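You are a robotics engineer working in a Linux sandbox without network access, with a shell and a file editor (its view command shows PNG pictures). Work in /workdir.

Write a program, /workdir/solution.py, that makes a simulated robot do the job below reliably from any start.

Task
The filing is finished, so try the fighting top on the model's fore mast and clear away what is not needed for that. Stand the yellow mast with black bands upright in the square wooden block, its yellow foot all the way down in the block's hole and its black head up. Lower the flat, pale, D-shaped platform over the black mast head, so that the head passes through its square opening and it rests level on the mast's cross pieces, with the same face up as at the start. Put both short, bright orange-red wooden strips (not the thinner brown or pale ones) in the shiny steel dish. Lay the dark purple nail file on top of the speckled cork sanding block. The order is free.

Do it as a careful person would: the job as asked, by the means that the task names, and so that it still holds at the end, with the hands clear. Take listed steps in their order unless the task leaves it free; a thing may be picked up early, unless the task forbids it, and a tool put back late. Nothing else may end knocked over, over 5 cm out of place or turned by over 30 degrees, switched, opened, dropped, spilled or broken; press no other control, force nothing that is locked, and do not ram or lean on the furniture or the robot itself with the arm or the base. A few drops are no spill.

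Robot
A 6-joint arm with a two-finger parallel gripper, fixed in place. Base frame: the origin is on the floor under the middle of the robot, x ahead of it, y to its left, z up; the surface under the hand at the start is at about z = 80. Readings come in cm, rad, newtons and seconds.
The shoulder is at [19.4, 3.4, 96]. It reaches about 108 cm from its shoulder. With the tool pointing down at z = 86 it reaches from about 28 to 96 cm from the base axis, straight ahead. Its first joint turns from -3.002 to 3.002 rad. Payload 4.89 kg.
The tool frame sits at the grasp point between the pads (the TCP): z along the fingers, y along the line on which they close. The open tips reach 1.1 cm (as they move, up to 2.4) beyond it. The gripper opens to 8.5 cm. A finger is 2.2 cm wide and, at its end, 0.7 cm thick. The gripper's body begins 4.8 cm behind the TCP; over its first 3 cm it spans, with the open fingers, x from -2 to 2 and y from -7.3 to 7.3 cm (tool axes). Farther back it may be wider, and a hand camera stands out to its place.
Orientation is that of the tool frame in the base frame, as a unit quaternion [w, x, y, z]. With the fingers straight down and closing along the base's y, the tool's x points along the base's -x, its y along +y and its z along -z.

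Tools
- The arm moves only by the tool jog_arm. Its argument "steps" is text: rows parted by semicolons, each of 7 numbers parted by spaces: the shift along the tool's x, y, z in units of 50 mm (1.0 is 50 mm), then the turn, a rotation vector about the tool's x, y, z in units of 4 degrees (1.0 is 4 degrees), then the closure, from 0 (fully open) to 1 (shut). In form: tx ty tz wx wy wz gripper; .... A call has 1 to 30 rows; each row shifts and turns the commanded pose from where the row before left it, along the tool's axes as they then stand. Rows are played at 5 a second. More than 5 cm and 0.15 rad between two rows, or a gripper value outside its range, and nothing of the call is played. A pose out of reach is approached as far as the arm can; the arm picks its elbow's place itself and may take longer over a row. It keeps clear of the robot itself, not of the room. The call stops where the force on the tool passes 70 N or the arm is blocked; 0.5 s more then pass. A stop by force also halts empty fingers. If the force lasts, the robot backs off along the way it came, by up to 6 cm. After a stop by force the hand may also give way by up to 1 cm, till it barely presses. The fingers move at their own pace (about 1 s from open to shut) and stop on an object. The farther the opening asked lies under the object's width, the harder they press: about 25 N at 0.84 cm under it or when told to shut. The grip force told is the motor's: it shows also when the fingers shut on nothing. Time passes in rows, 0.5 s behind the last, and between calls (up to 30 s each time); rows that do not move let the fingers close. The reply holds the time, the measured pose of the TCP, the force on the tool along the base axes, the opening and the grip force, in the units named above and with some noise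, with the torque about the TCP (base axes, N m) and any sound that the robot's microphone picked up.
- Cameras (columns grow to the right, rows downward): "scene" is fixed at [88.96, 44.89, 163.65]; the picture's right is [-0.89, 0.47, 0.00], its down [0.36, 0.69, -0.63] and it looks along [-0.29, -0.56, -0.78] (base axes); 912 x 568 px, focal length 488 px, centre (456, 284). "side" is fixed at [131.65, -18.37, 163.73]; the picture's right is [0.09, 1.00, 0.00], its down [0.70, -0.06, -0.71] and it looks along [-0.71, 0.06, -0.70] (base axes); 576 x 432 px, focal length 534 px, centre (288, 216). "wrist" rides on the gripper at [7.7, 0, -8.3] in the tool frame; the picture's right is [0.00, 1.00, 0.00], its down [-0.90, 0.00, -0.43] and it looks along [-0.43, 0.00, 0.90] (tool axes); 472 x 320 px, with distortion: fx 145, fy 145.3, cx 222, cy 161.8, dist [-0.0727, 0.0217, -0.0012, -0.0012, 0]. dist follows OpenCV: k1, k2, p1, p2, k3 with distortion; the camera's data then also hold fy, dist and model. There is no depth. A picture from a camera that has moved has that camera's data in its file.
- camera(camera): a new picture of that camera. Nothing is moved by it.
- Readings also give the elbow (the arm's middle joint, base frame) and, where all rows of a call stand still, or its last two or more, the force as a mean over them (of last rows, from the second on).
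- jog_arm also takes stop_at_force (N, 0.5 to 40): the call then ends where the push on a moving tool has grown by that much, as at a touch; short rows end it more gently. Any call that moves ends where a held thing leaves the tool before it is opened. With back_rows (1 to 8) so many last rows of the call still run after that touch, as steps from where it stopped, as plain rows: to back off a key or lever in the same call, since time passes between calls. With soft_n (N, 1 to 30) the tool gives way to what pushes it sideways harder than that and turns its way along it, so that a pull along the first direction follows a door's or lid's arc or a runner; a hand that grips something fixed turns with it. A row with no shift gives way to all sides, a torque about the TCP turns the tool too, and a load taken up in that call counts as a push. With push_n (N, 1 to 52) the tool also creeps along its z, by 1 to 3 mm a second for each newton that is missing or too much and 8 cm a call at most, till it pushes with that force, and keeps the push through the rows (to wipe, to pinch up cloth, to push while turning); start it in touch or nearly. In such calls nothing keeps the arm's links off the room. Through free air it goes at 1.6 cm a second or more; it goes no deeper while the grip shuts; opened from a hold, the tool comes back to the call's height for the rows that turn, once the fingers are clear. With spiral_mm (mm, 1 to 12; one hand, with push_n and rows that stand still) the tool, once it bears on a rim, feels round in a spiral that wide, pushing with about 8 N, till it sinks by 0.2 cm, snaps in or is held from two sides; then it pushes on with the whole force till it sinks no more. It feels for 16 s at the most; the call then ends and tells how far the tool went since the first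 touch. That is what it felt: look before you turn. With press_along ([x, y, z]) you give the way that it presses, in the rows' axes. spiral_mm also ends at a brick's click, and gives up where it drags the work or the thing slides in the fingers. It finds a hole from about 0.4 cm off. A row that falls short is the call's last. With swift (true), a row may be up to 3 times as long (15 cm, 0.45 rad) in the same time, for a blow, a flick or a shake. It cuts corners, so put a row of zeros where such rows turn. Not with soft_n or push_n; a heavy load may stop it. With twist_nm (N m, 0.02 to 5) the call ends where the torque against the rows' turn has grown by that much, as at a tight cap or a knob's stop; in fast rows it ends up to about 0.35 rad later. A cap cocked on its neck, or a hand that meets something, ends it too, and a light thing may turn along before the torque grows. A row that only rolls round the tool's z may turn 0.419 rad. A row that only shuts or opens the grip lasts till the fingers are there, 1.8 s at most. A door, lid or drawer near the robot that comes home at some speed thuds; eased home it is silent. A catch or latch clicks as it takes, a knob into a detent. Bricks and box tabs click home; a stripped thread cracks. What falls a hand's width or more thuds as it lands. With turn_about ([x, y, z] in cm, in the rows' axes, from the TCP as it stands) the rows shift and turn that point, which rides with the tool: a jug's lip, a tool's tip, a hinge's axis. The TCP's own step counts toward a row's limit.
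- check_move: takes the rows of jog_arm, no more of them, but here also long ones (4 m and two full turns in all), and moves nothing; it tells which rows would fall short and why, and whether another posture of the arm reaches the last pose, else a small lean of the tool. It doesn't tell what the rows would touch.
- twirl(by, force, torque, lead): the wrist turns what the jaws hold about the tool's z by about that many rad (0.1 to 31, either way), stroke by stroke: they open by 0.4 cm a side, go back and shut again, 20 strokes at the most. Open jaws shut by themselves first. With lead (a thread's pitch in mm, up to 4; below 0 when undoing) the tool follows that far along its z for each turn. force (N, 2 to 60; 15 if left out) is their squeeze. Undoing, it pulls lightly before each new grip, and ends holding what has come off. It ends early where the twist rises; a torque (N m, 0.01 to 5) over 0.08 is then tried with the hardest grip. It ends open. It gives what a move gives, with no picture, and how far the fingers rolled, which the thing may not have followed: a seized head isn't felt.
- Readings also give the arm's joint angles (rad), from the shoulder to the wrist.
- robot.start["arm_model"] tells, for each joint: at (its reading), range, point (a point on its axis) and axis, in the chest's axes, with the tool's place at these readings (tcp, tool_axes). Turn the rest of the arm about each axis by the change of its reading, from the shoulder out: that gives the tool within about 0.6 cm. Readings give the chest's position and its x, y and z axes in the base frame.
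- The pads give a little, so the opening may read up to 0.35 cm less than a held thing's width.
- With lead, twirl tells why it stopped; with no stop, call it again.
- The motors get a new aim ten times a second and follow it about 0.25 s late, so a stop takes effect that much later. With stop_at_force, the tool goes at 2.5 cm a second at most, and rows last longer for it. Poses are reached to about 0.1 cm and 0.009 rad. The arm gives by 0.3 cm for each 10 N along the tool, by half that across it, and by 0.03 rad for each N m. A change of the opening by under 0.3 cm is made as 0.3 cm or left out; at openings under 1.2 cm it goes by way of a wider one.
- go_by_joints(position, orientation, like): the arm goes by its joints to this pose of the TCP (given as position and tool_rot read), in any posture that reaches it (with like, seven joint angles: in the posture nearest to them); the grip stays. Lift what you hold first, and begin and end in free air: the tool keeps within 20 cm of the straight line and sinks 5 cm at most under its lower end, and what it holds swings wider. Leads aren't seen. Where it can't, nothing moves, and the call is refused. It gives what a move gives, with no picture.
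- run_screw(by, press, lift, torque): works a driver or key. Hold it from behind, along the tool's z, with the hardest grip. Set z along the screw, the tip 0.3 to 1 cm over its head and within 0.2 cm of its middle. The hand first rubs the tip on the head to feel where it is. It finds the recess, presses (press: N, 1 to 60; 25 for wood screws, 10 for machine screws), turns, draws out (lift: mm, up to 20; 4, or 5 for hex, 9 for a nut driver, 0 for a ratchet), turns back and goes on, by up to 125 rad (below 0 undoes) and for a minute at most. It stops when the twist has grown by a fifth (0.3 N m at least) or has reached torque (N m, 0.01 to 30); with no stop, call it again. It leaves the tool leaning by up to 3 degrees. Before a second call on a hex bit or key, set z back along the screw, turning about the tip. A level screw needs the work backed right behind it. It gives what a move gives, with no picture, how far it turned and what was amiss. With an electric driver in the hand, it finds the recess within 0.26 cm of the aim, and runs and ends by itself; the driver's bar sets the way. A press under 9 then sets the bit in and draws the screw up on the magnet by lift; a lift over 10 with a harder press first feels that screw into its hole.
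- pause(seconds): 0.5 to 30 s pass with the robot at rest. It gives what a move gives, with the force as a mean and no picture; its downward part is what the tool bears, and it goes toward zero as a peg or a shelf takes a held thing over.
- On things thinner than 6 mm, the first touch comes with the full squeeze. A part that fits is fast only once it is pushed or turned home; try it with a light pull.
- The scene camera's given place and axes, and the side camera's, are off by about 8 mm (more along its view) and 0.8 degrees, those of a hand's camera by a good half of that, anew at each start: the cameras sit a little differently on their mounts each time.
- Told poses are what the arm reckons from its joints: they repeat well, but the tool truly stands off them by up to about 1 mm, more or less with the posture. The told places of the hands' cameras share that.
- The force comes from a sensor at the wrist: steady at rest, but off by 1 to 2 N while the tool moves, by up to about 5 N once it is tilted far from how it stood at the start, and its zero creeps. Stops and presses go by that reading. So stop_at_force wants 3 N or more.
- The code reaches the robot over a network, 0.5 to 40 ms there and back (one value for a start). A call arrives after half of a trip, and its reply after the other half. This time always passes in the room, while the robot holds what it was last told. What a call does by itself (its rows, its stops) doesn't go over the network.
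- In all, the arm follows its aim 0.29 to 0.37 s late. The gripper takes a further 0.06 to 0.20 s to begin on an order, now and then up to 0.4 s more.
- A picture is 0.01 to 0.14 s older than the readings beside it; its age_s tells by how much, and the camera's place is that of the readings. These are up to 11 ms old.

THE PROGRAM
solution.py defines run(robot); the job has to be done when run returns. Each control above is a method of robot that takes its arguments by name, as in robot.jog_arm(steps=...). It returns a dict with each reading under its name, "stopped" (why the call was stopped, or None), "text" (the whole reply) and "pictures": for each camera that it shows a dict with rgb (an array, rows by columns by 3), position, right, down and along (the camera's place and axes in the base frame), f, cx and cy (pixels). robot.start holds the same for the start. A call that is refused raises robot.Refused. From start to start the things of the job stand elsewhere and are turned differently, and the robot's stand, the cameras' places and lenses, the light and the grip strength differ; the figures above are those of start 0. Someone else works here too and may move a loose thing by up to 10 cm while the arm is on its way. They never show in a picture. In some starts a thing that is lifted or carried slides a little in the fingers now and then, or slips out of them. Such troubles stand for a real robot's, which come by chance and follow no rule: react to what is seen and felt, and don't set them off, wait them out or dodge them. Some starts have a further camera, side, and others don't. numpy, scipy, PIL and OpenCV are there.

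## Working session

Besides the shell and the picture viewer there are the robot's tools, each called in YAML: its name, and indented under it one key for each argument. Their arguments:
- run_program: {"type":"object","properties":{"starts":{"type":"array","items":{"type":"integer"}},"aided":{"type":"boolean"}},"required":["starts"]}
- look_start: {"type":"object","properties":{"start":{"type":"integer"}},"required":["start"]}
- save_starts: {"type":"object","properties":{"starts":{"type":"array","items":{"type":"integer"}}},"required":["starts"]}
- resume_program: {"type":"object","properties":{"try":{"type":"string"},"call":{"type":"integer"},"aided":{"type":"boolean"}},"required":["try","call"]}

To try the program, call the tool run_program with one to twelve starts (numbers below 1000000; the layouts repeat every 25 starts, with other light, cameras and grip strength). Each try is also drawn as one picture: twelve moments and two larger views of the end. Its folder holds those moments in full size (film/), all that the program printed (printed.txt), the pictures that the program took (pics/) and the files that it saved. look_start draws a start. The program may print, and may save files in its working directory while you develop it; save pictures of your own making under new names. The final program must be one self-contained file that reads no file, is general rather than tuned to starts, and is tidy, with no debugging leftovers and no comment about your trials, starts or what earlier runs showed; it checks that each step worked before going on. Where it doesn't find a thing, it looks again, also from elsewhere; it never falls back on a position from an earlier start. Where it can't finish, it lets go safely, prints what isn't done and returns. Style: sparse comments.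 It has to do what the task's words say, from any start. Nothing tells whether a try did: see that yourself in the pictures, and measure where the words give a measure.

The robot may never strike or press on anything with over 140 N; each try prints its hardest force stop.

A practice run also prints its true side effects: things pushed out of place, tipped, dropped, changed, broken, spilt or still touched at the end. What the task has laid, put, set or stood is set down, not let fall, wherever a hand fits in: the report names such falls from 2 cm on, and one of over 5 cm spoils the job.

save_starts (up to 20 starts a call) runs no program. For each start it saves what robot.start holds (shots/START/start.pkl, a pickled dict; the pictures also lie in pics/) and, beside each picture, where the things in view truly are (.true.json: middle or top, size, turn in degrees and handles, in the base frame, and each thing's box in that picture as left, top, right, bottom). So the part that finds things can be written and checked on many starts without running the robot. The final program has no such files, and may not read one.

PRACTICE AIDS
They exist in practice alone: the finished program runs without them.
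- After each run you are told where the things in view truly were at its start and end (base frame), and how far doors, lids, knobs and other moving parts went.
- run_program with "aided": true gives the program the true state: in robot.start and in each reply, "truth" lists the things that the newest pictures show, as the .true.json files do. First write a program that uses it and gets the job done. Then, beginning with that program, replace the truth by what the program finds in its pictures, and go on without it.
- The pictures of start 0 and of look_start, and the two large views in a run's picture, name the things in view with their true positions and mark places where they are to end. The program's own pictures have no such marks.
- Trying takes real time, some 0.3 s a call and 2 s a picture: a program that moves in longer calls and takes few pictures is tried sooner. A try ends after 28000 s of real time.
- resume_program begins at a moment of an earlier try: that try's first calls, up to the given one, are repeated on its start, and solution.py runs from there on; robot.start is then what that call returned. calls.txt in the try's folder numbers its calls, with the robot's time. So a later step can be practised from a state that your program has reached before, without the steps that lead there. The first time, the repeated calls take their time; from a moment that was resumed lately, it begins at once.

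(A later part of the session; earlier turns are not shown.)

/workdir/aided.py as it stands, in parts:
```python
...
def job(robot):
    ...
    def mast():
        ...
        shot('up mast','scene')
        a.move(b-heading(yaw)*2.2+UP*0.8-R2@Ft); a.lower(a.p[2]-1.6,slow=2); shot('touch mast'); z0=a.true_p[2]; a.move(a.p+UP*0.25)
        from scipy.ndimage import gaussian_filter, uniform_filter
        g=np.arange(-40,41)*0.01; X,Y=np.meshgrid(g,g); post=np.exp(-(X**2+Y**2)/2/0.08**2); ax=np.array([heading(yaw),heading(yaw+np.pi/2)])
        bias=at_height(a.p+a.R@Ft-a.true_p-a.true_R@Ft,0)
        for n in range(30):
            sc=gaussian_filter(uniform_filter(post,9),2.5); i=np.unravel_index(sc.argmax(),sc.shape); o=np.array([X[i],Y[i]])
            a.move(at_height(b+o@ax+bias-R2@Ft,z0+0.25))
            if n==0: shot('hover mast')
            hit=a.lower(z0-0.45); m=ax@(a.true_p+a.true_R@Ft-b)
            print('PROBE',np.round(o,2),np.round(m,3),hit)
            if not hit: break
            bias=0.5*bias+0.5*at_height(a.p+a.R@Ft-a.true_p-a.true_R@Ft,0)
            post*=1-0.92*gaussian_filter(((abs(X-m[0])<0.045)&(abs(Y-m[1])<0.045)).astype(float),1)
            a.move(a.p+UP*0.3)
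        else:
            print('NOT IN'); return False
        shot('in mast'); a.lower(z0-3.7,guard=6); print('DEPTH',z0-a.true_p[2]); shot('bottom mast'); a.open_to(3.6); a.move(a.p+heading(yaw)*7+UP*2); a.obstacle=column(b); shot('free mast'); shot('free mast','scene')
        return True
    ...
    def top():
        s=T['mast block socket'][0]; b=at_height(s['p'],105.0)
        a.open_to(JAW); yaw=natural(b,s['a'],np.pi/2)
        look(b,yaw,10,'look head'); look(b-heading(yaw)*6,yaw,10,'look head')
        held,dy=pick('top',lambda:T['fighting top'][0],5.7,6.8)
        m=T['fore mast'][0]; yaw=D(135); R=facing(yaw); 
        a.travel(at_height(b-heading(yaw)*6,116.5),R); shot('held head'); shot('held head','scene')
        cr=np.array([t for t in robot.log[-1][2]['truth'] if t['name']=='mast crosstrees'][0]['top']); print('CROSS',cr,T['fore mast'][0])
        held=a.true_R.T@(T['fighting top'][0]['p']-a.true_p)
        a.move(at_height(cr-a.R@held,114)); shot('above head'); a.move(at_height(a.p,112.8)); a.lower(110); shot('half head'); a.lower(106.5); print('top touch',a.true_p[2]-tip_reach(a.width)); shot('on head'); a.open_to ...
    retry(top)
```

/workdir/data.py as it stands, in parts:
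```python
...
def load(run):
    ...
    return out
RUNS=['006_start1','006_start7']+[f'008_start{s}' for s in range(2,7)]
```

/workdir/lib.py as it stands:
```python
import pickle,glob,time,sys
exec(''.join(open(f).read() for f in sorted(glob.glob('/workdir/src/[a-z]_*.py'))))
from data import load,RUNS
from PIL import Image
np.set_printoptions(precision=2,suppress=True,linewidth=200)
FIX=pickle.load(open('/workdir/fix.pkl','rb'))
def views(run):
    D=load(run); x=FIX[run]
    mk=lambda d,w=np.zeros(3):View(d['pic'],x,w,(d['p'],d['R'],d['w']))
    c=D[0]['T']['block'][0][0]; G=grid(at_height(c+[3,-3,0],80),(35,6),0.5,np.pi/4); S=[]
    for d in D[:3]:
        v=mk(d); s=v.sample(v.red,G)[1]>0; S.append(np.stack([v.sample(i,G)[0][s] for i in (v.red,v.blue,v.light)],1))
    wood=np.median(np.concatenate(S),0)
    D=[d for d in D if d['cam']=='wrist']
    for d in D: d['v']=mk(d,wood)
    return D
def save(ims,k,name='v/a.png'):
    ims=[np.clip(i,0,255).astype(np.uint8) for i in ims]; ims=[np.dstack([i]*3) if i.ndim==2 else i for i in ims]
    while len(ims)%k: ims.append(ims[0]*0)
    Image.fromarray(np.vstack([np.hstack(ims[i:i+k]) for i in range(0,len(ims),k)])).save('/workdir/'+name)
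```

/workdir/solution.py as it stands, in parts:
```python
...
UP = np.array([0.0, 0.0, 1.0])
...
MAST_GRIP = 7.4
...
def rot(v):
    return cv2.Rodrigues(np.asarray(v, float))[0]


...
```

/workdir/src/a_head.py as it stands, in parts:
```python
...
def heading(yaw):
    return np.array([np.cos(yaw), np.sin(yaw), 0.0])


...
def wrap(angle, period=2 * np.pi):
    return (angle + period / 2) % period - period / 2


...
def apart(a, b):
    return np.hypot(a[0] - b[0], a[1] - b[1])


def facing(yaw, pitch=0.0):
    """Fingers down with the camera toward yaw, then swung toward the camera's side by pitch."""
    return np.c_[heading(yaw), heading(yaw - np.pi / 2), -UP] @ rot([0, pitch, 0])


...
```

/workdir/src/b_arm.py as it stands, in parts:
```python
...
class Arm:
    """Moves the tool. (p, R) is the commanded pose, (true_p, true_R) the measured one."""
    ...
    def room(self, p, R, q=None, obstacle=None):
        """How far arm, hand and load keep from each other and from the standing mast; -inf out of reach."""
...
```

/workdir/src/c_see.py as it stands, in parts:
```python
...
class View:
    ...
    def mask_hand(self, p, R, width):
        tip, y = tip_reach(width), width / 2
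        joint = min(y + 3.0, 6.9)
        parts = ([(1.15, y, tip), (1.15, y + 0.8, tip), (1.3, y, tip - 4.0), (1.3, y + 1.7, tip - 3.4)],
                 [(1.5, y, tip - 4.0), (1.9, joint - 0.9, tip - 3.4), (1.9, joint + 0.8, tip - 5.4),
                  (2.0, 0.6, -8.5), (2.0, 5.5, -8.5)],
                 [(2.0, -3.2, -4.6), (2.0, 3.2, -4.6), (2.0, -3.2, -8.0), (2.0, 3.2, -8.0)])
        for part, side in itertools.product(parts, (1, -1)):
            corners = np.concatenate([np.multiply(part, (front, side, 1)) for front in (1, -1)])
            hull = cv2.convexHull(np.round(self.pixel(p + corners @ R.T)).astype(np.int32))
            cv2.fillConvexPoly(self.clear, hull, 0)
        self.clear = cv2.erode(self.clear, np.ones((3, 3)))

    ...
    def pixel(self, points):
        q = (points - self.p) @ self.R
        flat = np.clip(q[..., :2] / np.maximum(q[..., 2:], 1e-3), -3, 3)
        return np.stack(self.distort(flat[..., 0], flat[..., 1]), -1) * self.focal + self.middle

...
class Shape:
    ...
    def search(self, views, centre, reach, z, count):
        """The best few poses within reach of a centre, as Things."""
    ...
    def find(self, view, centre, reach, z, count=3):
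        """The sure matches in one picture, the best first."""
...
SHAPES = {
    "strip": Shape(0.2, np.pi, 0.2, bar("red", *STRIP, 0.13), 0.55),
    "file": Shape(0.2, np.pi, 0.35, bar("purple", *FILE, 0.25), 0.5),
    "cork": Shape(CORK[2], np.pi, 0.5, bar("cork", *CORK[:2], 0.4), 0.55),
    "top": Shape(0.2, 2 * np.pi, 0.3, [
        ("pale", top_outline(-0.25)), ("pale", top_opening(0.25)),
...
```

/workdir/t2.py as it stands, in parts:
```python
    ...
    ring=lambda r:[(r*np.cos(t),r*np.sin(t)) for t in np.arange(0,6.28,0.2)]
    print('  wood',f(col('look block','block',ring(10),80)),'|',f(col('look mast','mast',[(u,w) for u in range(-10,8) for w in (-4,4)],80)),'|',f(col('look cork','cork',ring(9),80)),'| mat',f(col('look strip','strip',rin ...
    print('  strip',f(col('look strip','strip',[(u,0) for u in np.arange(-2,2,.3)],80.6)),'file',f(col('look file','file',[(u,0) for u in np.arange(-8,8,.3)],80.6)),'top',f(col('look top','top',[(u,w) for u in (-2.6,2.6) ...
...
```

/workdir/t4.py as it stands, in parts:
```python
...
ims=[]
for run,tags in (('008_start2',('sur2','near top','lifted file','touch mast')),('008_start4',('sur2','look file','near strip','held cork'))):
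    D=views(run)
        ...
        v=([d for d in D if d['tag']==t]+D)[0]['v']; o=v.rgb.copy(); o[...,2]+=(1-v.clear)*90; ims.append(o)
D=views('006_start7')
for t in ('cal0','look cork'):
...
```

View /workdir/v/a.png

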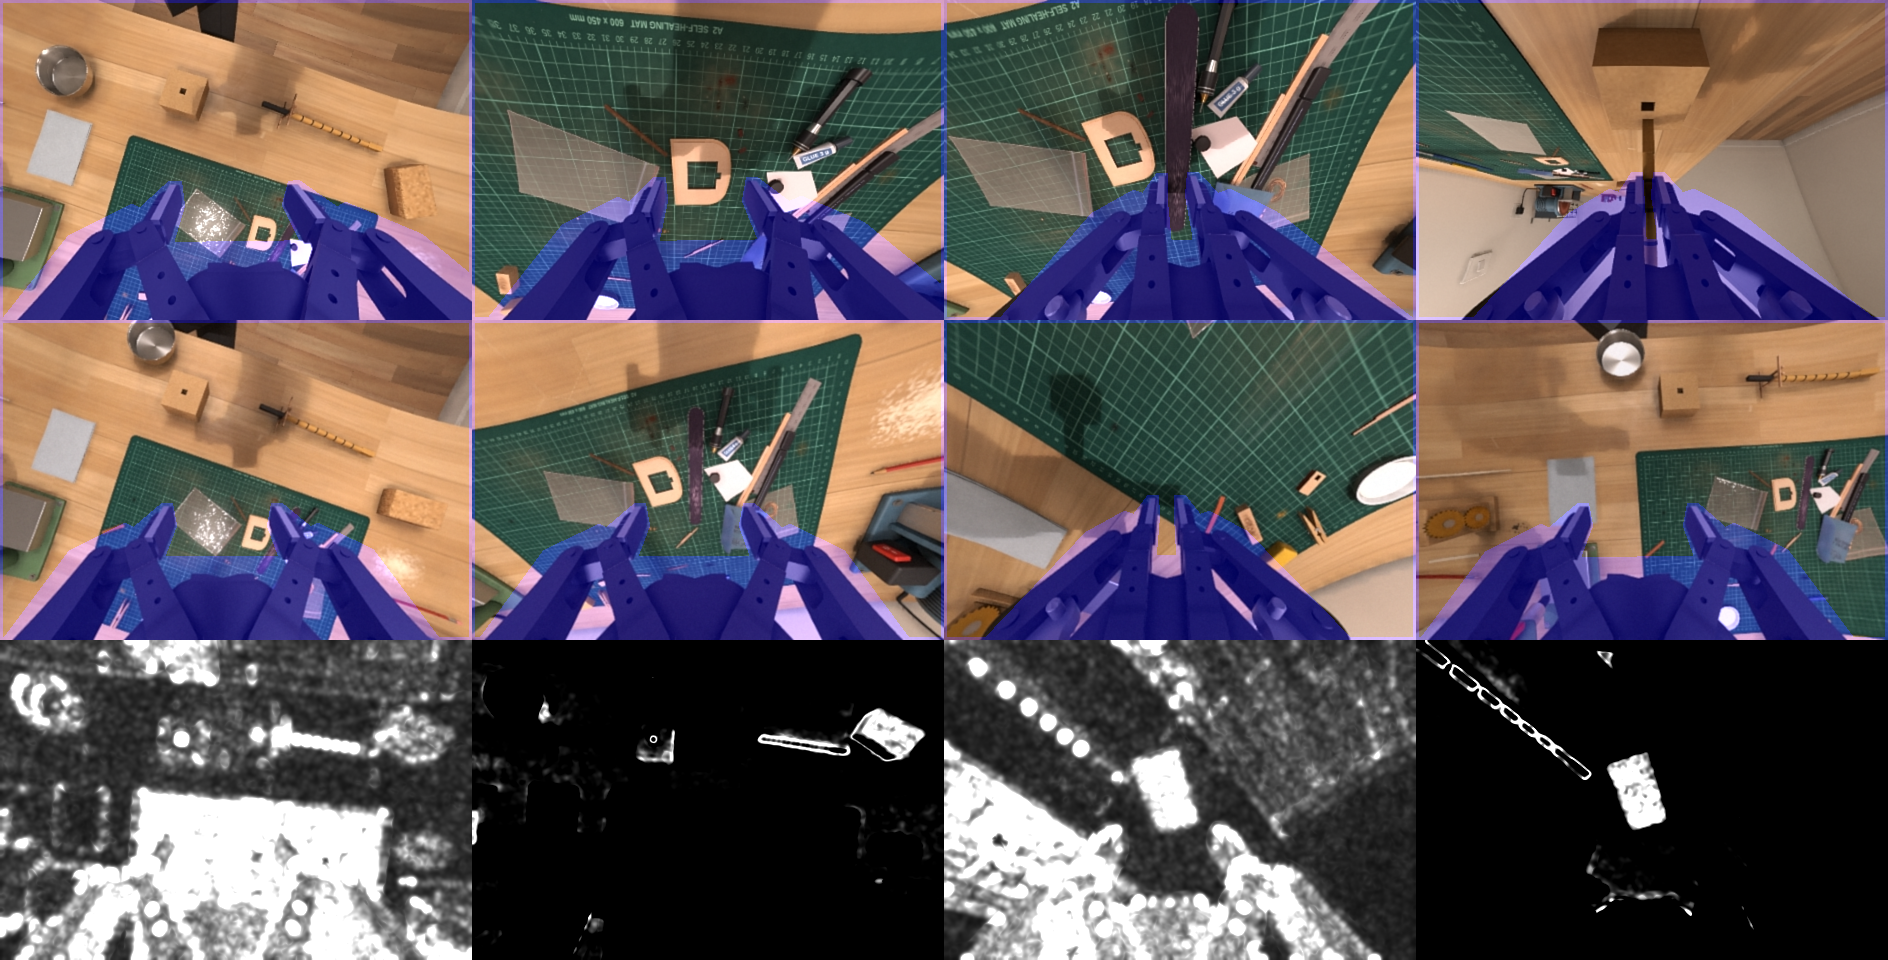

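```bash
cd /workdir && grep -m1 -B6 -A8 "shot near strip" runs/008_start4/printed.txt | cut -c1-130; sed -i 's/\[(2.0, -3.2, -4.6), (2.0, 3.2, -4.6), (2.0, -3.2, -8.0), (2.0, 3.2, -8.0)\]/[(1.4, -3.2, -4.8), (1.4, 3.2, -4.8), (2.0, -3.2, -8.0), (2.0, 3.2, -8.0)]/; s/(1.9, joint - 0.9, tip - 3.4), (1.9, joint + 0.8, tip - 5.4)/(1.6, joint - 1.4, tip - 3.7), (1.6, joint + 0.4, tip - 5.6)/' src/c_see.py
cat > t5.py <<'E'
from lib import *
def truthpose(name,t):
    p,a,_=t
    if name=='mast': p=p+heading(a)*(14.75-MAST_GRIP)*np.cos(MAST_TILT)
    return p,a
kinds=sys.argv[1:] or list(SHAPES)
DD={run:views(run) for run in RUNS}
for name in kinds:
    S=SHAPES[name]; base=80.3 if name in('strip','file','top') else 80.0
    print('=====',name)
    for run in RUNS:
        D=DD[run]; SV=[d['v'] for d in D if d['tag'][:3] in('sur','cal')]; T=[truthpose(name,t) for t in D[0]['T'][name]]
        t0=time.time(); c=S.search(SV,np.array([62,-25,0]),70,base+S.rise,4); t1=time.time()-t0
        s=f"{run[-7:]} {t1:.1f}s survey "+' '.join(('*' if min(apart(k.p,t[0]) for t in T)<1.2 else f'({k.p[0]:.0f},{k.p[1]:.0f})')+f'{k.score:.2f}' for k in c)+' | '
        n=0
        for d in D:
            if d['tag'] in('look '+name,'near '+name) and name in d['seen'] and n<4:
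                n+=1; T=[truthpose(name,t) for t in d['T'][name]]
                f=S.find(d['v'],d['p'],14,base+S.rise)
                for k in f[:2]:
                    t=min(T,key=lambda t:apart(t[0],k.p)); e=rot(-t[1]*UP)@(k.p-t[0])
                    s+=f"[{e[0]:+.2f} {e[1]:+.2f} {np.degrees(wrap(k.yaw-t[1],S.period or 1e-3)):+.1f} s{k.score:.2f}]"
                s+=' ' if f else 'NONE '
        print(s)
E
python3 t5.py
```

```text
shot over scene
   jog 1  t 31.3 [23.53, -25.98, 92.94] F [1.2, 0.1, -0.5] w 8.5 0.1  []
   jog 14  t 34.8 [57.43, -53.27, 90.47] F [0.0, -0.4, -0.8] w 8.5 0.0  []
shot look strip wrist
   jog 1  t 36.5 [57.42, -53.28, 90.48] F [-0.1, -0.3, -0.9] w 1.68 0.1  []
   jog 5  t 38.2 [57.4, -53.19, 85.15] F [0.4, -1.0, -1.0] w 1.68 0.0  []
shot near strip wrist
TRUTH notched trestletree [ 63.6 -57.4  80.5] 70.0 0 in tool [-3.4   6.66  4.68] t 38.2
   jog 6 4.0 t 40.1 [57.43, -53.3, 83.15] F [0.3, -0.1, 0.2] w 1.68 0.0  []
   jog 9 3.0 t 42.3 [57.45, -53.31, 82.7] F [0.7, -0.5, 0.6] w 1.68 0.1 stopped in row 8: the force on the tool changed by as much
touch at 80.29876923076924
   jog 2  t 43.4 [57.46, -53.3, 82.7] F [0.4, -0.1, 0.1] w 1.68 0.1  []
   jog 2  t 44.9 [57.46, -53.31, 82.7] F [0.7, -0.5, 0.2] w 0.0 24.8  []
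GRIP strip 0.0
   jog 1  t 46.2 [57.46, -53.31, 82.7] F [0.3, -0.5, -0.2] w 1.68 0.1  []
===== strip
_start1 0.5s survey *0.87 *0.76 (127,-13)0.69 (104,-6)0.68 | [-0.01 +0.12 -0.5 s0.90][+0.06 +0.01 -0.1 s0.85] [+0.04 +0.12 +0.0 s0.97][+0.10 +0.04 +0.4 s0.95] [+0.08 +0.08 -0.7 s0.83] [+0.08 +0.14 -0.7 s0.95] 
_start7 0.5s survey *0.84 *0.77 (105,-6)0.69 (120,-15)0.67 | [+0.00 +0.06 +0.1 s0.89] [+0.00 +0.06 -0.4 s0.95] [+0.05 -0.01 -0.3 s0.83] [+0.08 +0.01 +0.2 s0.93] 
_start2 0.7s survey *0.84 *0.80 (104,-6)0.69 (105,-5)0.56 | [+0.09 -0.02 +0.3 s0.85][+0.08 +0.05 +0.6 s0.81] [-0.17 +0.03 -0.5 s0.96][+0.11 +0.40 +9.8 s0.90] [-0.33 +0.05 -0.1 s0.83] [-0.11 +0.09 +0.5 s0.93] 
_start3 0.7s survey *0.86 (104,-13)0.67 *0.62 (104,-14)0.55 | [+0.01 +0.09 +0.5 s0.87][+0.33 +0.17 -6.2 s0.71] [-0.10 +0.15 -0.1 s0.96] [-0.08 +0.01 +0.5 s0.90] [-0.04 +0.06 -0.0 s0.95] 
_start4 0.8s survey *0.85 (108,6)0.70 *0.70 (101,-2)0.67 | [+0.02 +0.04 -0.5 s0.92] NONE [-0.01 +0.07 +0.0 s0.88] [+0.05 +0.05 -0.5 s0.96] 
_start5 0.8s survey *0.87 (111,-6)0.67 (115,-1)0.61 (113,-3)0.59 | [+0.12 -0.14 -0.0 s0.92] [+0.17 -0.10 -0.2 s0.97] [-0.27 +0.05 +0.6 s0.91] [-0.23 +0.05 +0.1 s0.93] 
_start6 0.8s survey *0.88 *0.83 (107,5)0.69 (101,-2)0.67 | [+0.12 -0.01 -0.3 s0.92] [+0.15 -0.04 -0.2 s0.97] [-0.35 -0.02 -1.2 s0.85] [-0.15 -0.07 -0.6 s0.95] 
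===== file
_start1 0.2s survey *0.85 | [+0.35 -0.12 +0.7 s0.91] [+0.15 -0.12 +0.5 s0.94] 
_start7 0.2s survey *0.87 (85,-32)0.41 | [-0.19 +0.18 +0.3 s0.90] [+0.21 +0.19 +0.0 s0.95] 
_start2 0.3s survey *0.93 (74,-16)0.44 | [-0.41 -0.08 -0.1 s0.92] [+0.16 -0.07 +0.3 s0.95] 
_start3 0.3s survey *0.93 (122,-21)0.39 | [-0.18 +0.12 +0.1 s0.92] [+0.19 +0.09 -0.1 s0.95] [+0.25 +0.08 +0.3 s0.93] [+0.14 +0.07 +0.3 s0.95] 
_start4 0.3s survey *0.91 (71,-12)0.45 | [-0.08 +0.01 +0.1 s0.89] [-0.42 +0.02 +0.3 s0.94] [-0.23 +0.04 -0.1 s0.89] [+0.17 +0.04 -0.1 s0.93] 
_start5 0.3s survey *0.91 (82,-16)0.43 | [-0.19 +0.13 +0.3 s0.89] [-0.36 +0.10 +0.3 s0.95] [-0.17 +0.10 +0.3 s0.89] [-0.41 +0.11 +0.5 s0.94] 
_start6 0.3s survey *0.89 | [+0.24 +0.02 -0.1 s0.88] [-0.33 +0.00 +0.1 s0.94] [+0.54 +0.03 -0.5 s0.86] [+0.53 +0.02 -0.5 s0.98] 
===== cork
_start1 0.1s survey (80,7)0.91 (80,4)0.66 (77,10)0.66 (83,6)0.62 | [-0.08 -0.60 +3.4 s0.90][-1.35 -0.95 +50.0 s0.58] 
_start7 0.1s survey *0.85 (71,10)0.66 (76,14)0.63 (77,11)0.62 | [+0.15 -0.25 -0.1 s0.88][-0.45 +0.00 +36.3 s0.69] 
_start2 0.2s survey *0.90 (79,5)0.66 (80,8)0.65 (85,2)0.64 | [-0.19 -0.10 +1.5 s0.94] 
_start3 0.2s survey (80,10)0.65 (80,12)0.59 (78,12)0.55 (78,8)0.53 | [+0.16 -0.11 -0.5 s0.95] 
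_start4 0.2s survey *0.91 (80,9)0.64 (86,10)0.64 (82,6)0.63 | [-0.07 -0.05 -0.3 s0.95] 
_start5 0.2s survey (78,19)0.58 (80,18)0.55 (80,16)0.50 *0.50 | [+0.07 -0.36 +0.2 s0.96] 
_start6 0.2s survey *0.89 (73,13)0.62 (78,17)0.62 (78,15)0.59 | [-0.08 +0.57 -1.0 s0.95] 
===== top
_start1 0.8s survey *0.92 (16,-27)0.60 (77,-28)0.59 (75,-26)0.58 | [+0.00 -0.18 -0.8 s0.94] [+0.01 -0.21 -2.0 s0.95] 
_start7 0.8s survey *0.88 (82,-47)0.60 (80,-44)0.59 (47,-20)0.58 | [-0.17 +0.06 +0.7 s0.93] [-0.14 +0.21 -1.1 s0.94] 
_start2 0.9s survey *0.91 (77,-28)0.60 (75,-26)0.58 (51,7)0.58 | [+0.03 -0.14 +0.9 s0.91] [-0.02 -0.12 -1.7 s0.94] [+0.02 -0.01 -1.2 s0.97] [+0.05 +0.19 -2.4 s0.91] 
_start3 1.0s survey *0.90 (77,-35)0.59 (75,-33)0.58 (48,-79)0.58 | [-0.16 +0.08 +0.2 s0.97] [-0.05 +0.23 +0.6 s0.96] [-0.17 +0.12 +0.4 s0.97] [-0.04 +0.26 +2.7 s0.96] 
_start4 0.9s survey *0.75 (96,3)0.63 (94,2)0.61 (71,-23)0.58 | [-0.02 -0.01 -1.7 s0.92] [+0.22 +0.06 -179.7 s0.75] [-0.09 -0.12 +0.8 s0.96] [-0.09 -0.17 -2.4 s0.85] 
_start5 0.9s survey *0.85 (57,4)0.60 (56,-72)0.59 (84,-28)0.59 | [-0.22 -0.10 +0.1 s0.91] [-0.10 +0.08 +1.5 s0.95] [-0.13 -0.01 +0.7 s0.93] [-0.06 +0.13 +1.9 s0.94] 
_start6 0.9s survey *0.88 (74,-25)0.62 (72,-23)0.58 (30,-29)0.57 | 
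===== dish
_start1 0.2s survey *0.92 (66,-38)0.75 (70,-36)0.71 (68,23)0.71 | [-0.16 -0.05 +0.0 s0.96] 
_start7 0.2s survey *1.02 (71,-35)0.75 (66,-38)0.74 (68,23)0.71 | [+0.01 -0.07 +0.0 s0.96] 
_start2 0.3s survey *0.99 (66,-37)0.75 (70,-35)0.70 (25,-51)0.70 | [-0.12 +0.30 -0.0 s0.89] 
_start3 0.3s survey *1.01 (66,-44)0.76 (70,-42)0.70 (19,-57)0.69 | [+0.00 +0.06 -0.0 s0.98] 
_start4 0.3s survey (63,-34)0.74 *0.70 (67,-32)0.69 (64,-36)0.64 | [+0.12 -0.27 +0.0 s0.80] 
_start5 0.3s survey *0.84 (73,-37)0.75 (77,-35)0.71 (27,-37)0.69 | [+0.01 -0.28 -0.0 s0.95] 
_start6 0.3s survey *0.97 (62,-34)0.74 (67,-32)0.68 (20,-46)0.68 | [-0.00 +0.01 +0.0 s0.98] 
===== block
_start1 0.5s survey *0.81 (48,-30)0.70 (24,-40)0.68 (93,-56)0.68 | [+0.02 -0.15 +0.0 s0.98] 
_start7 0.4s survey *0.82 (24,-43)0.72 (24,-44)0.72 (24,-42)0.70 | [-0.11 +0.13 +0.0 s0.98] 
_start2 0.7s survey *0.96 (63,-84)0.75 (62,-82)0.75 (62,-81)0.73 | [+0.01 -0.01 +0.0 s0.98] 
_start3 0.7s survey *1.00 (40,-39)0.63 (39,-38)0.60 (38,-37)0.60 | [-0.15 +0.05 +0.0 s0.98] 
_start4 0.7s survey *0.91 (32,-68)0.88 (59,-77)0.77 (30,-83)0.77 | [-0.00 -0.08 +0.0 s0.98] 
_start5 0.7s survey *0.97 (59,-16)0.71 (55,-27)0.69 (61,-14)0.68 | [-0.16 -0.06 +0.0 s0.98] 
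_start6 0.7s survey *0.84 (60,-81)0.78 (59,-78)0.77 (59,-77)0.76 | 
===== mast
_start1 0.3s survey *0.80 (99,-45)0.51 (77,-71)0.49 (80,5)0.38 | [+0.15 +0.11 -0.9 s0.79] [-0.02 +0.11 -0.9 s0.79] 
_start7 0.3s survey (69,2)0.76 (100,-45)0.51 (76,-67)0.49 (30,-76)0.47 | [+0.37 -0.01 -1.1 s0.90] [+0.33 -0.00 -1.1 s0.85] 
_start2 0.5s survey *0.73 (26,-84)0.51 (21,-81)0.50 (101,-43)0.48 | [+0.17 +0.08 -1.2 s0.93] NONE 
_start3 0.5s survey *0.79 (102,-50)0.51 (84,10)0.49 (78,14)0.38 | [+0.56 +0.04 -1.0 s0.80] [+0.36 +0.04 -1.0 s0.87] 
_start4 0.5s survey (65,5)0.71 (23,-78)0.51 (16,-77)0.49 (98,-39)0.47 | [+0.20 +0.13 -0.9 s0.80] [+0.23 +0.13 -0.9 s0.86] 
_start5 0.5s survey (75,1)0.82 (84,-70)0.47 (83,19)0.47 (30,-83)0.46 | [+0.40 +0.03 -0.7 s0.63] [+0.58 +0.01 -0.8 s0.79] 
_start6 0.5s survey (65,5)0.64 (19,-75)0.51 (22,-80)0.51 (98,-40)0.46 | 
```

```bash
cd /workdir && cat > t6.py <<'E'
from lib import *
ims=[];ims2=[]
for run in ('008_start2','008_start3','006_start7','008_start5'):
    D=views(run)
    for t in ('touch mast','hover mast'):
        v=([d for d in D if d['tag']==t]+D)[0]['v']; cx=int(v.pixel(v.hand[0])[0])
        ims.append(cv2.resize(v.rgb[85:275,cx-24:cx+24]*1.4,None,fx=4.9,fy=4.9,interpolation=cv2.INTER_CUBIC))
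save(ims,8)
for run in ('008_start2','008_start5','006_start7'):
    D=views(run); d=[d for d in D if d['tag']=='look mast'][0]; v=d['v']; S=SHAPES['mast']; f=S.find(v,d['p'],14,80+S.rise)[0]
    im=[cv2.resize(x[115:185,110:340],None,fx=4,fy=4,interpolation=cv2.INTER_CUBIC) for x in (v.rgb,np.dstack([v.cue('yellow'),v.cue('yellow'),v.cue('dark')])*255)]
    for c,pts in S.parts:
        for u in v.pixel(f.p+pts@rot(f.yaw*UP).T): cv2.circle(im[1],(int((u[0]-110+.5)*4),int((u[1]-115+.5)*4)),2,(255,0,0),-1)
    ims2+=im
save(ims2,2,'v/b.png')
E
python3 t6.py
```

```text
(no output)
```

View /workdir/v/a.png

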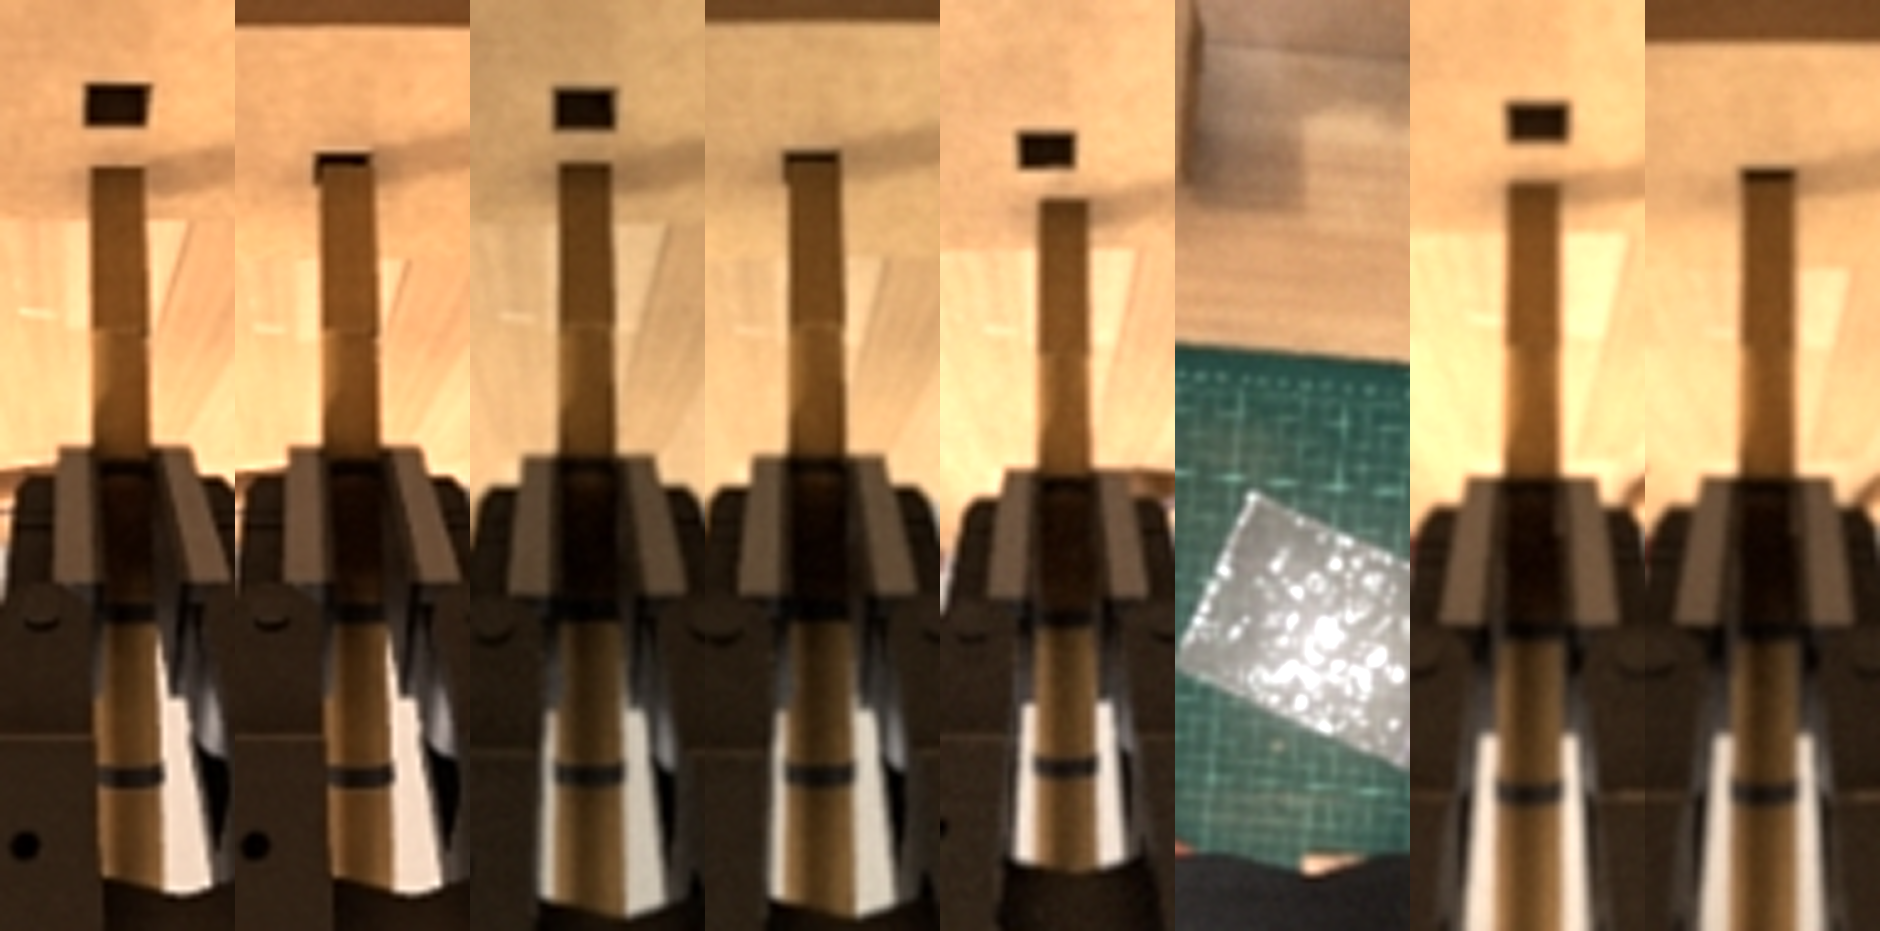

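View /workdir/v/b.png

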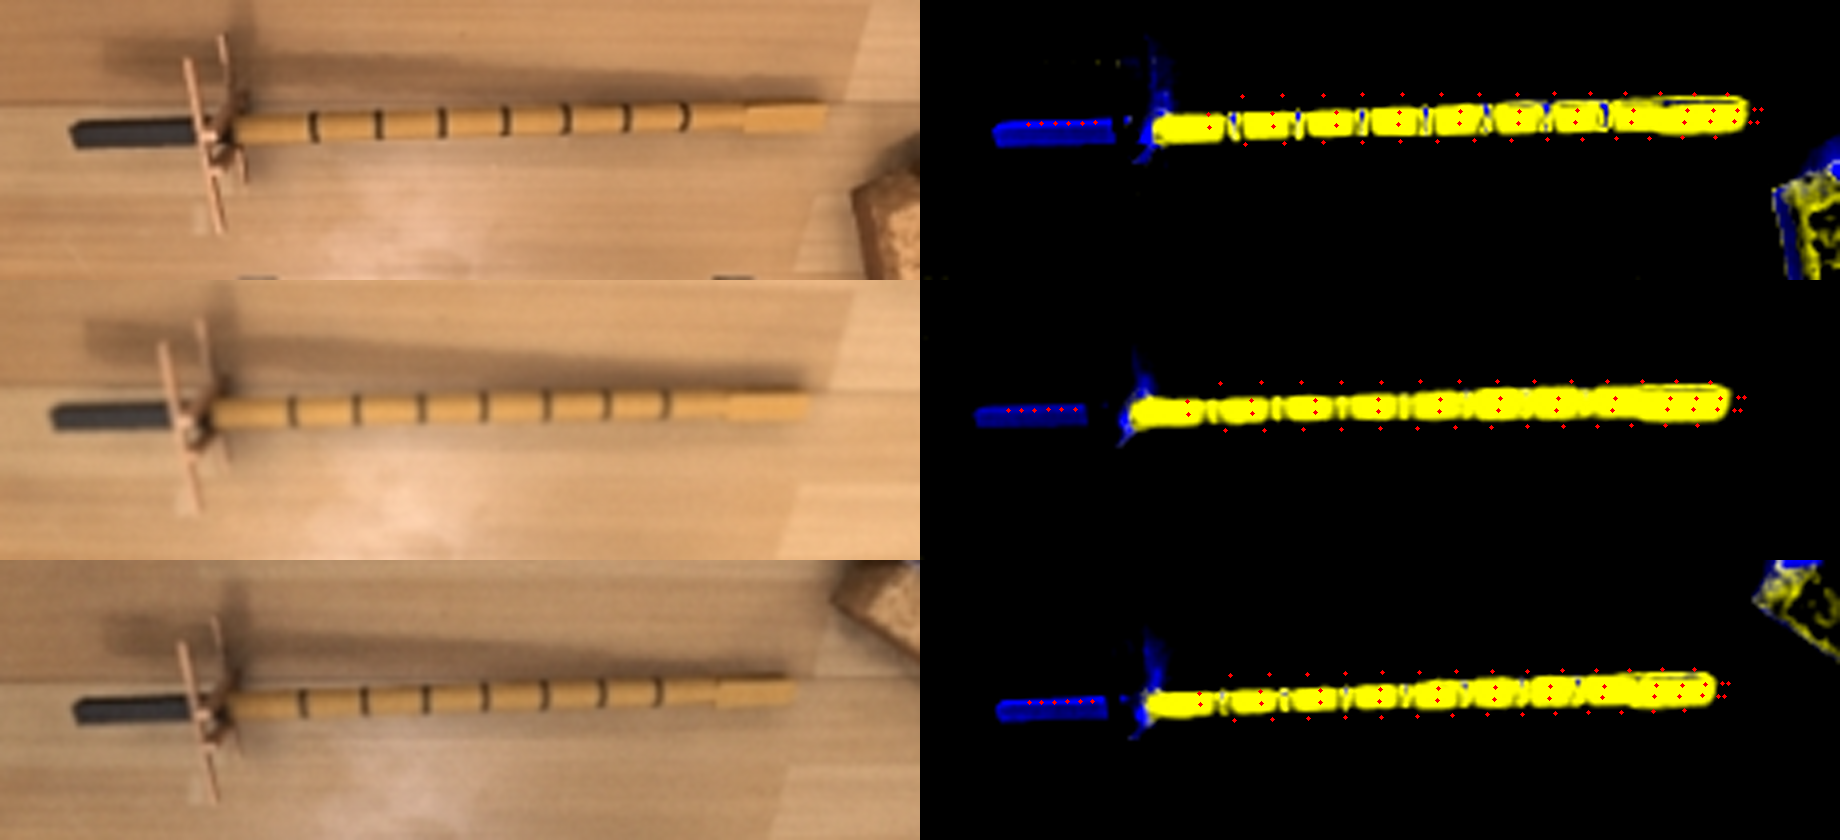

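```bash
cd /workdir && cat > t6.py <<'E'
from lib import *
ims=[]
for run,tags in (('006_start1',('look head','held head','above head','half head','on head','after head')),('008_start3',('look head','free mast')),('008_start5',('look head',))):
    D=views(run); n=0
    for t in tags:
        for d in [d for d in D if d['tag']==t][:2]:
            v=d['v']; ims.append(cv2.resize(v.rgb[60:230,140:320],None,fx=2.1,fy=2.1,interpolation=cv2.INTER_CUBIC)); cv2.putText(ims[-1],t,(5,15),0,0.5,(255,255,0))
save(ims[:15],5)
E
python3 t6.py
```

```text
(no output)
```

View /workdir/v/a.png

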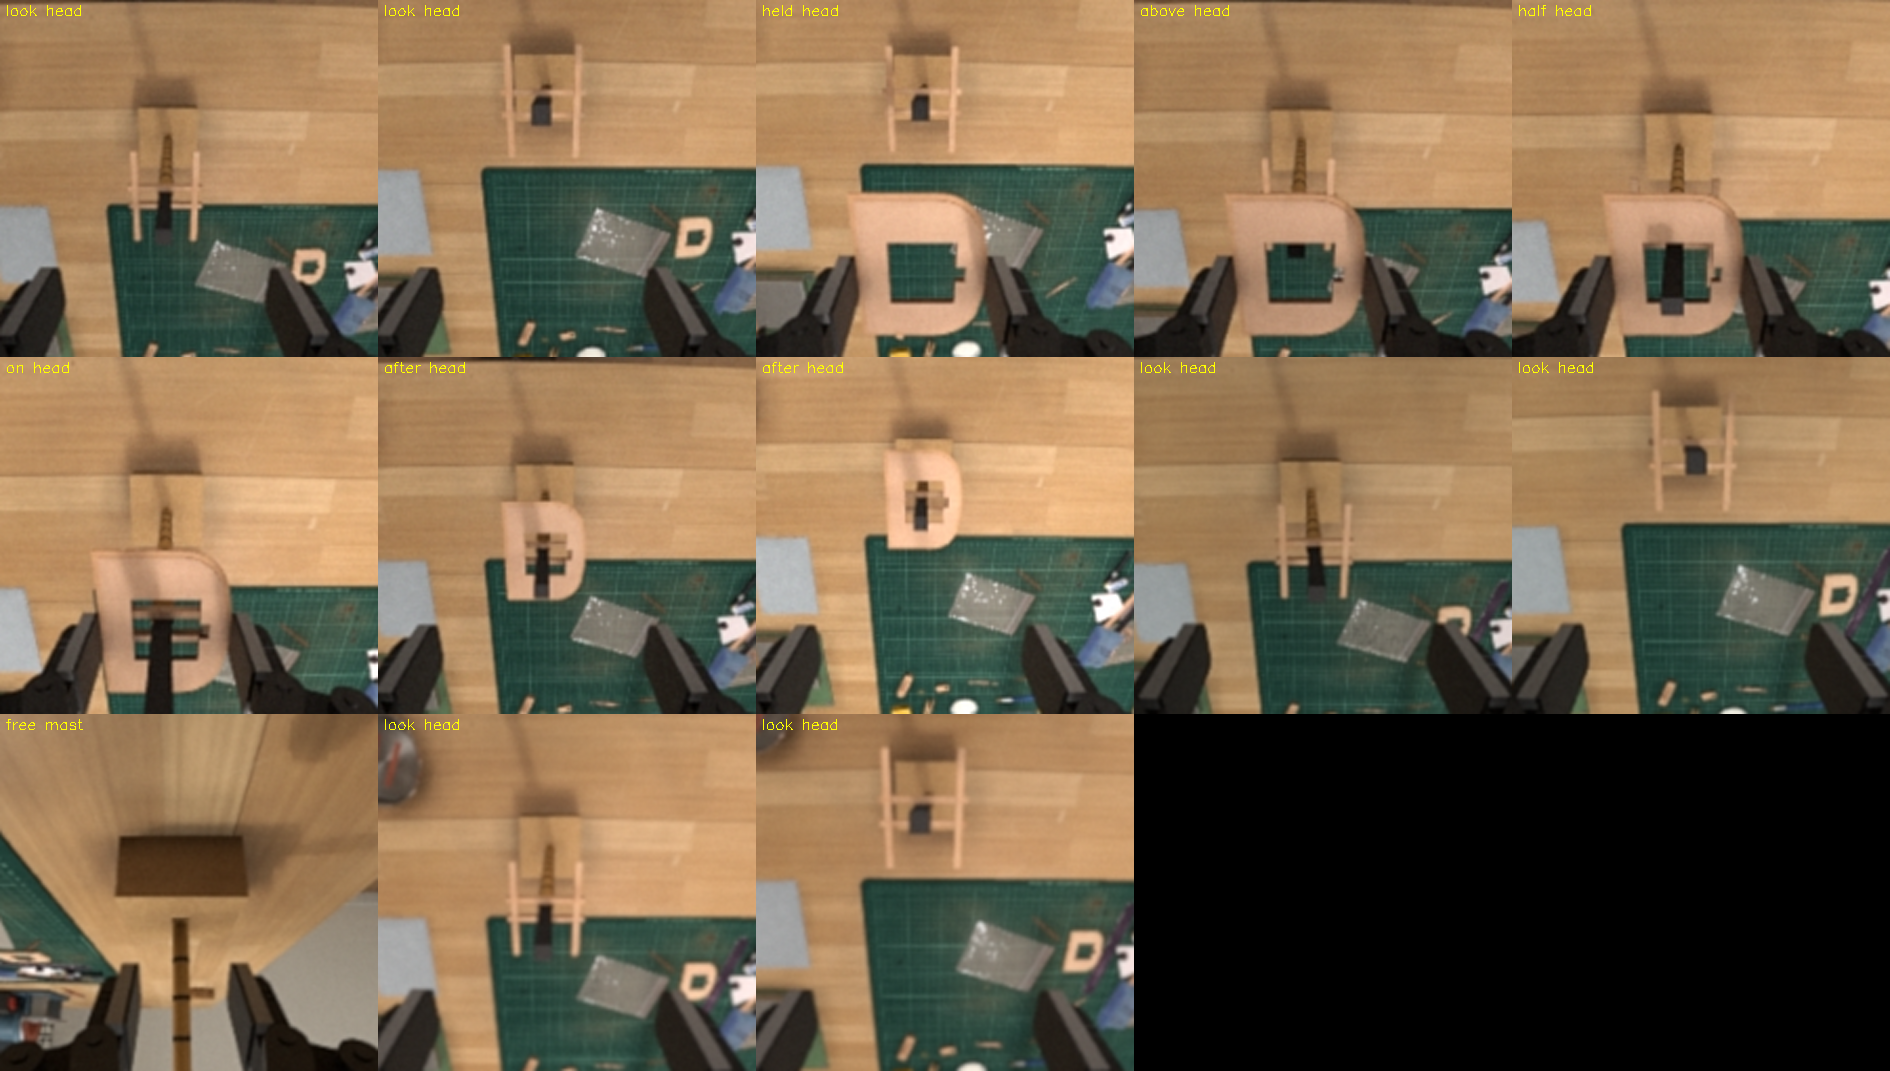

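```bash
cd /workdir && cat > t7.py <<'E'
from lib import *
class R: start=pickle.load(open('/workdir/shots/0/start.pkl','rb'))
a=Arm(R)
def column(b): return np.array([[b[0],b[1],z] for z in np.linspace(84,110.3,14)]+[[b[0]+i*2.8,b[1]+j*2.8,105] for i in(-1,1) for j in(-1,1)])
b=np.array([42.4,-28.3,0]); ob=column(b)
for label,ty,pits in (('vertical',-131,(0,)),('pitched -131',-131,(0,0.35,-0.35,0.7)),('pitched -90',-90,(0,0.35,-0.35,0.7))):
    print(label); print('    ',' '.join(f'{x:3d}' for x in range(34,96,4)))
    for y in range(-8,-62,-4):
        row=[]
        for x in range(34,96,4):
            best=-9
            for k in range(4):
                for pit in pits:
                    Rr=facing(np.radians(ty+90*k),pit); p=np.array([x,y,80.35])-Rr@[-1.1*np.sign(pit),0,2]
                    best=max(best,a.room(p,Rr,obstacle=ob))
            row.append(best)
        print(f'{y:4d}',' '.join(f'{min(r,9):3.0f}' for r in row))
import json
for s in range(15):
    T={}
    for f in glob.glob(f'shots/{s}/**/*.true.json',recursive=True):
        j=json.load(open(f)); j=j if isinstance(j,list) else list(j.values())[0]
        for t in j: T[t['name']]=t
    g=lambda n:np.array(T[n].get('centre',T[n].get('top')))[:2] if n in T else np.zeros(2)
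    print(s,g('mast block socket'),g('fighting top')-g('mast block socket')+[42.4,-28.3],T['fighting top']['yaw'],end=' | ')
E
python3 t7.py
```

```text
vertical
      34  38  42  46  50  54  58  62  66  70  74  78  82  86  90  94
  -8   9   9   9   9   7   6   6   5   7   9   9   9   9   9   9   9
 -12   9   9   9   8   5   3   3   2   4   7   9   9   9   9   9   9
 -16   6   5   5   5   3   0   0  -0   2   5   7   9   9   9   9   8
 -20   3   1   1   1   1  -2  -2  -2   1   3   6   7   9   9   8   6
 -24   1  -2  -2  -3  -1  -3  -4  -2  -0   2   4   6   7   7   6   3
 -28   1  -2  -4  -3  -3  -3  -3  -4  -2   1   3   4   5   5   4  -9
 -32   1  -3  -3  -4  -3  -4  -3  -2  -1   0   2   3   3   3   2  -9
 -36   2  -1  -3  -3  -4  -3  -2   1   0   1   1   2   1   1  -2  -9
 -40   4   1  -2  -3  -3  -2   1   3   2   2   2   1  -0  -2  -9  -9
 -44   5   2  -1  -1  -1  -0   2   5   4   3   2   1  -2  -4  -9  -9
 -48   6   4   2   2   3   3   5   7   6   4   3   0  -3  -9  -9  -9
 -52   8   7   6   6   6   7   8   9   7   5   3   0  -9  -9  -9  -9
 -56   9   9   9   9   9   9   9   9   8   5   1  -4  -9  -9  -9  -9
 -60   9   9   9   9   9   9   9   8   5   1  -3  -9  -9  -9  -9  -9
pitched -131
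      34  38  42  46  50  54  58  62  66  70  74  78  82  86  90  94
  -8   9   9   9   9   9   9   9   9   9   9   9   9   9   9   9   9
 -12   9   9   9   9   9   9   9   9   9   9   9   9   9   9   9   9
 -16   8   9   8   7   7   7   9   9   8   9   9   9   9   9   9   9
 -20   9   7   4   3   3   5   3   4   6   8   9   9   9   9   9   9
 -24   7   4   2   3   2   3   3   3   5   7   8   9   9   9   8   8
 -28   5   2  -1   1   3   3   3   3   4   5   7   8   8   7   6   6
 -32   7   4   1   3   5   4   3   3   3   4   5   6   6   5   4   4
 -36   9   6   4   6   7   5   4   4   4   6   5   4   4   2   2   2
 -40   9   9   8   9   8   7   7   7   8   8   7   5   3   1   0  -1
 -44   9   9   9   9   9   9   9   9   9   9   8   5   2  -1  -2  -4
 -48   9   9   9   9   9   9   9   9   9   8   6   4   0  -3  -3  -9
 -52   9   9   9   9   9   9   9   9   9   7   4   2  -0  -3  -6  -9
 -56   9   9   9   9   9   9   9   9   8   6   5   3   1  -3  -9  -9
 -60   9   9   9   9   9   9   9   9   8   7   5   2  -1  -9  -9  -9
pitched -90
      34  38  42  46  50  54  58  62  66  70  74  78  82  86  90  94
  -8   9   9   9   9   9   9   9   9   9   9   9   9   9   9   9   9
 -12   9   9   9   9   9   9   9   9   9   9   9   9   9   9   9   9
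 -16   9   9   9   9   8   8   8   8   9   9   9   9   9   9   9   9
 -20   7   7   6   6   7   9   8   8   8   8   9   9   9   9   9   9
 -24   7   3   2   3   4   6   7   6   7   8   8   8   9   9   9   8
 -28   6   3  -1   0   1   4   4   5   5   5   7   8   8   8   8   8
 -32   7   3   1   2   3   5   7   7   6   4   4   6   7   8   8   7
 -36   7   6   5   6   6   8   9   9   7   5   3   4   5   6   6   5
 -40   9   9   9   9   9   9   9   9   6   5   3   2   3   4   4   3
 -44   9   9   9   9   9   9   9   9   7   6   3   2   2   2   1  -3
 -48   9   9   9   9   9   9   9   9   8   6   5   3   2   1   0  -2
 -52   9   9   9   9   9   9   9   9   9   8   7   5   4   2  -0  -5
 -56   9   9   9   9   9   9   9   9   9   9   7   5   2  -0  -4  -9
 -60   9   9   9   9   9   9   9   9   9   7   4   2  -1  -3  -3  -9Traceback (most recent call last):
  File "/workdir/t7.py", line 23, in <module>
    for t in j: T[t['name']]=t
             ^
TypeError: 'float' object is not iterable
```

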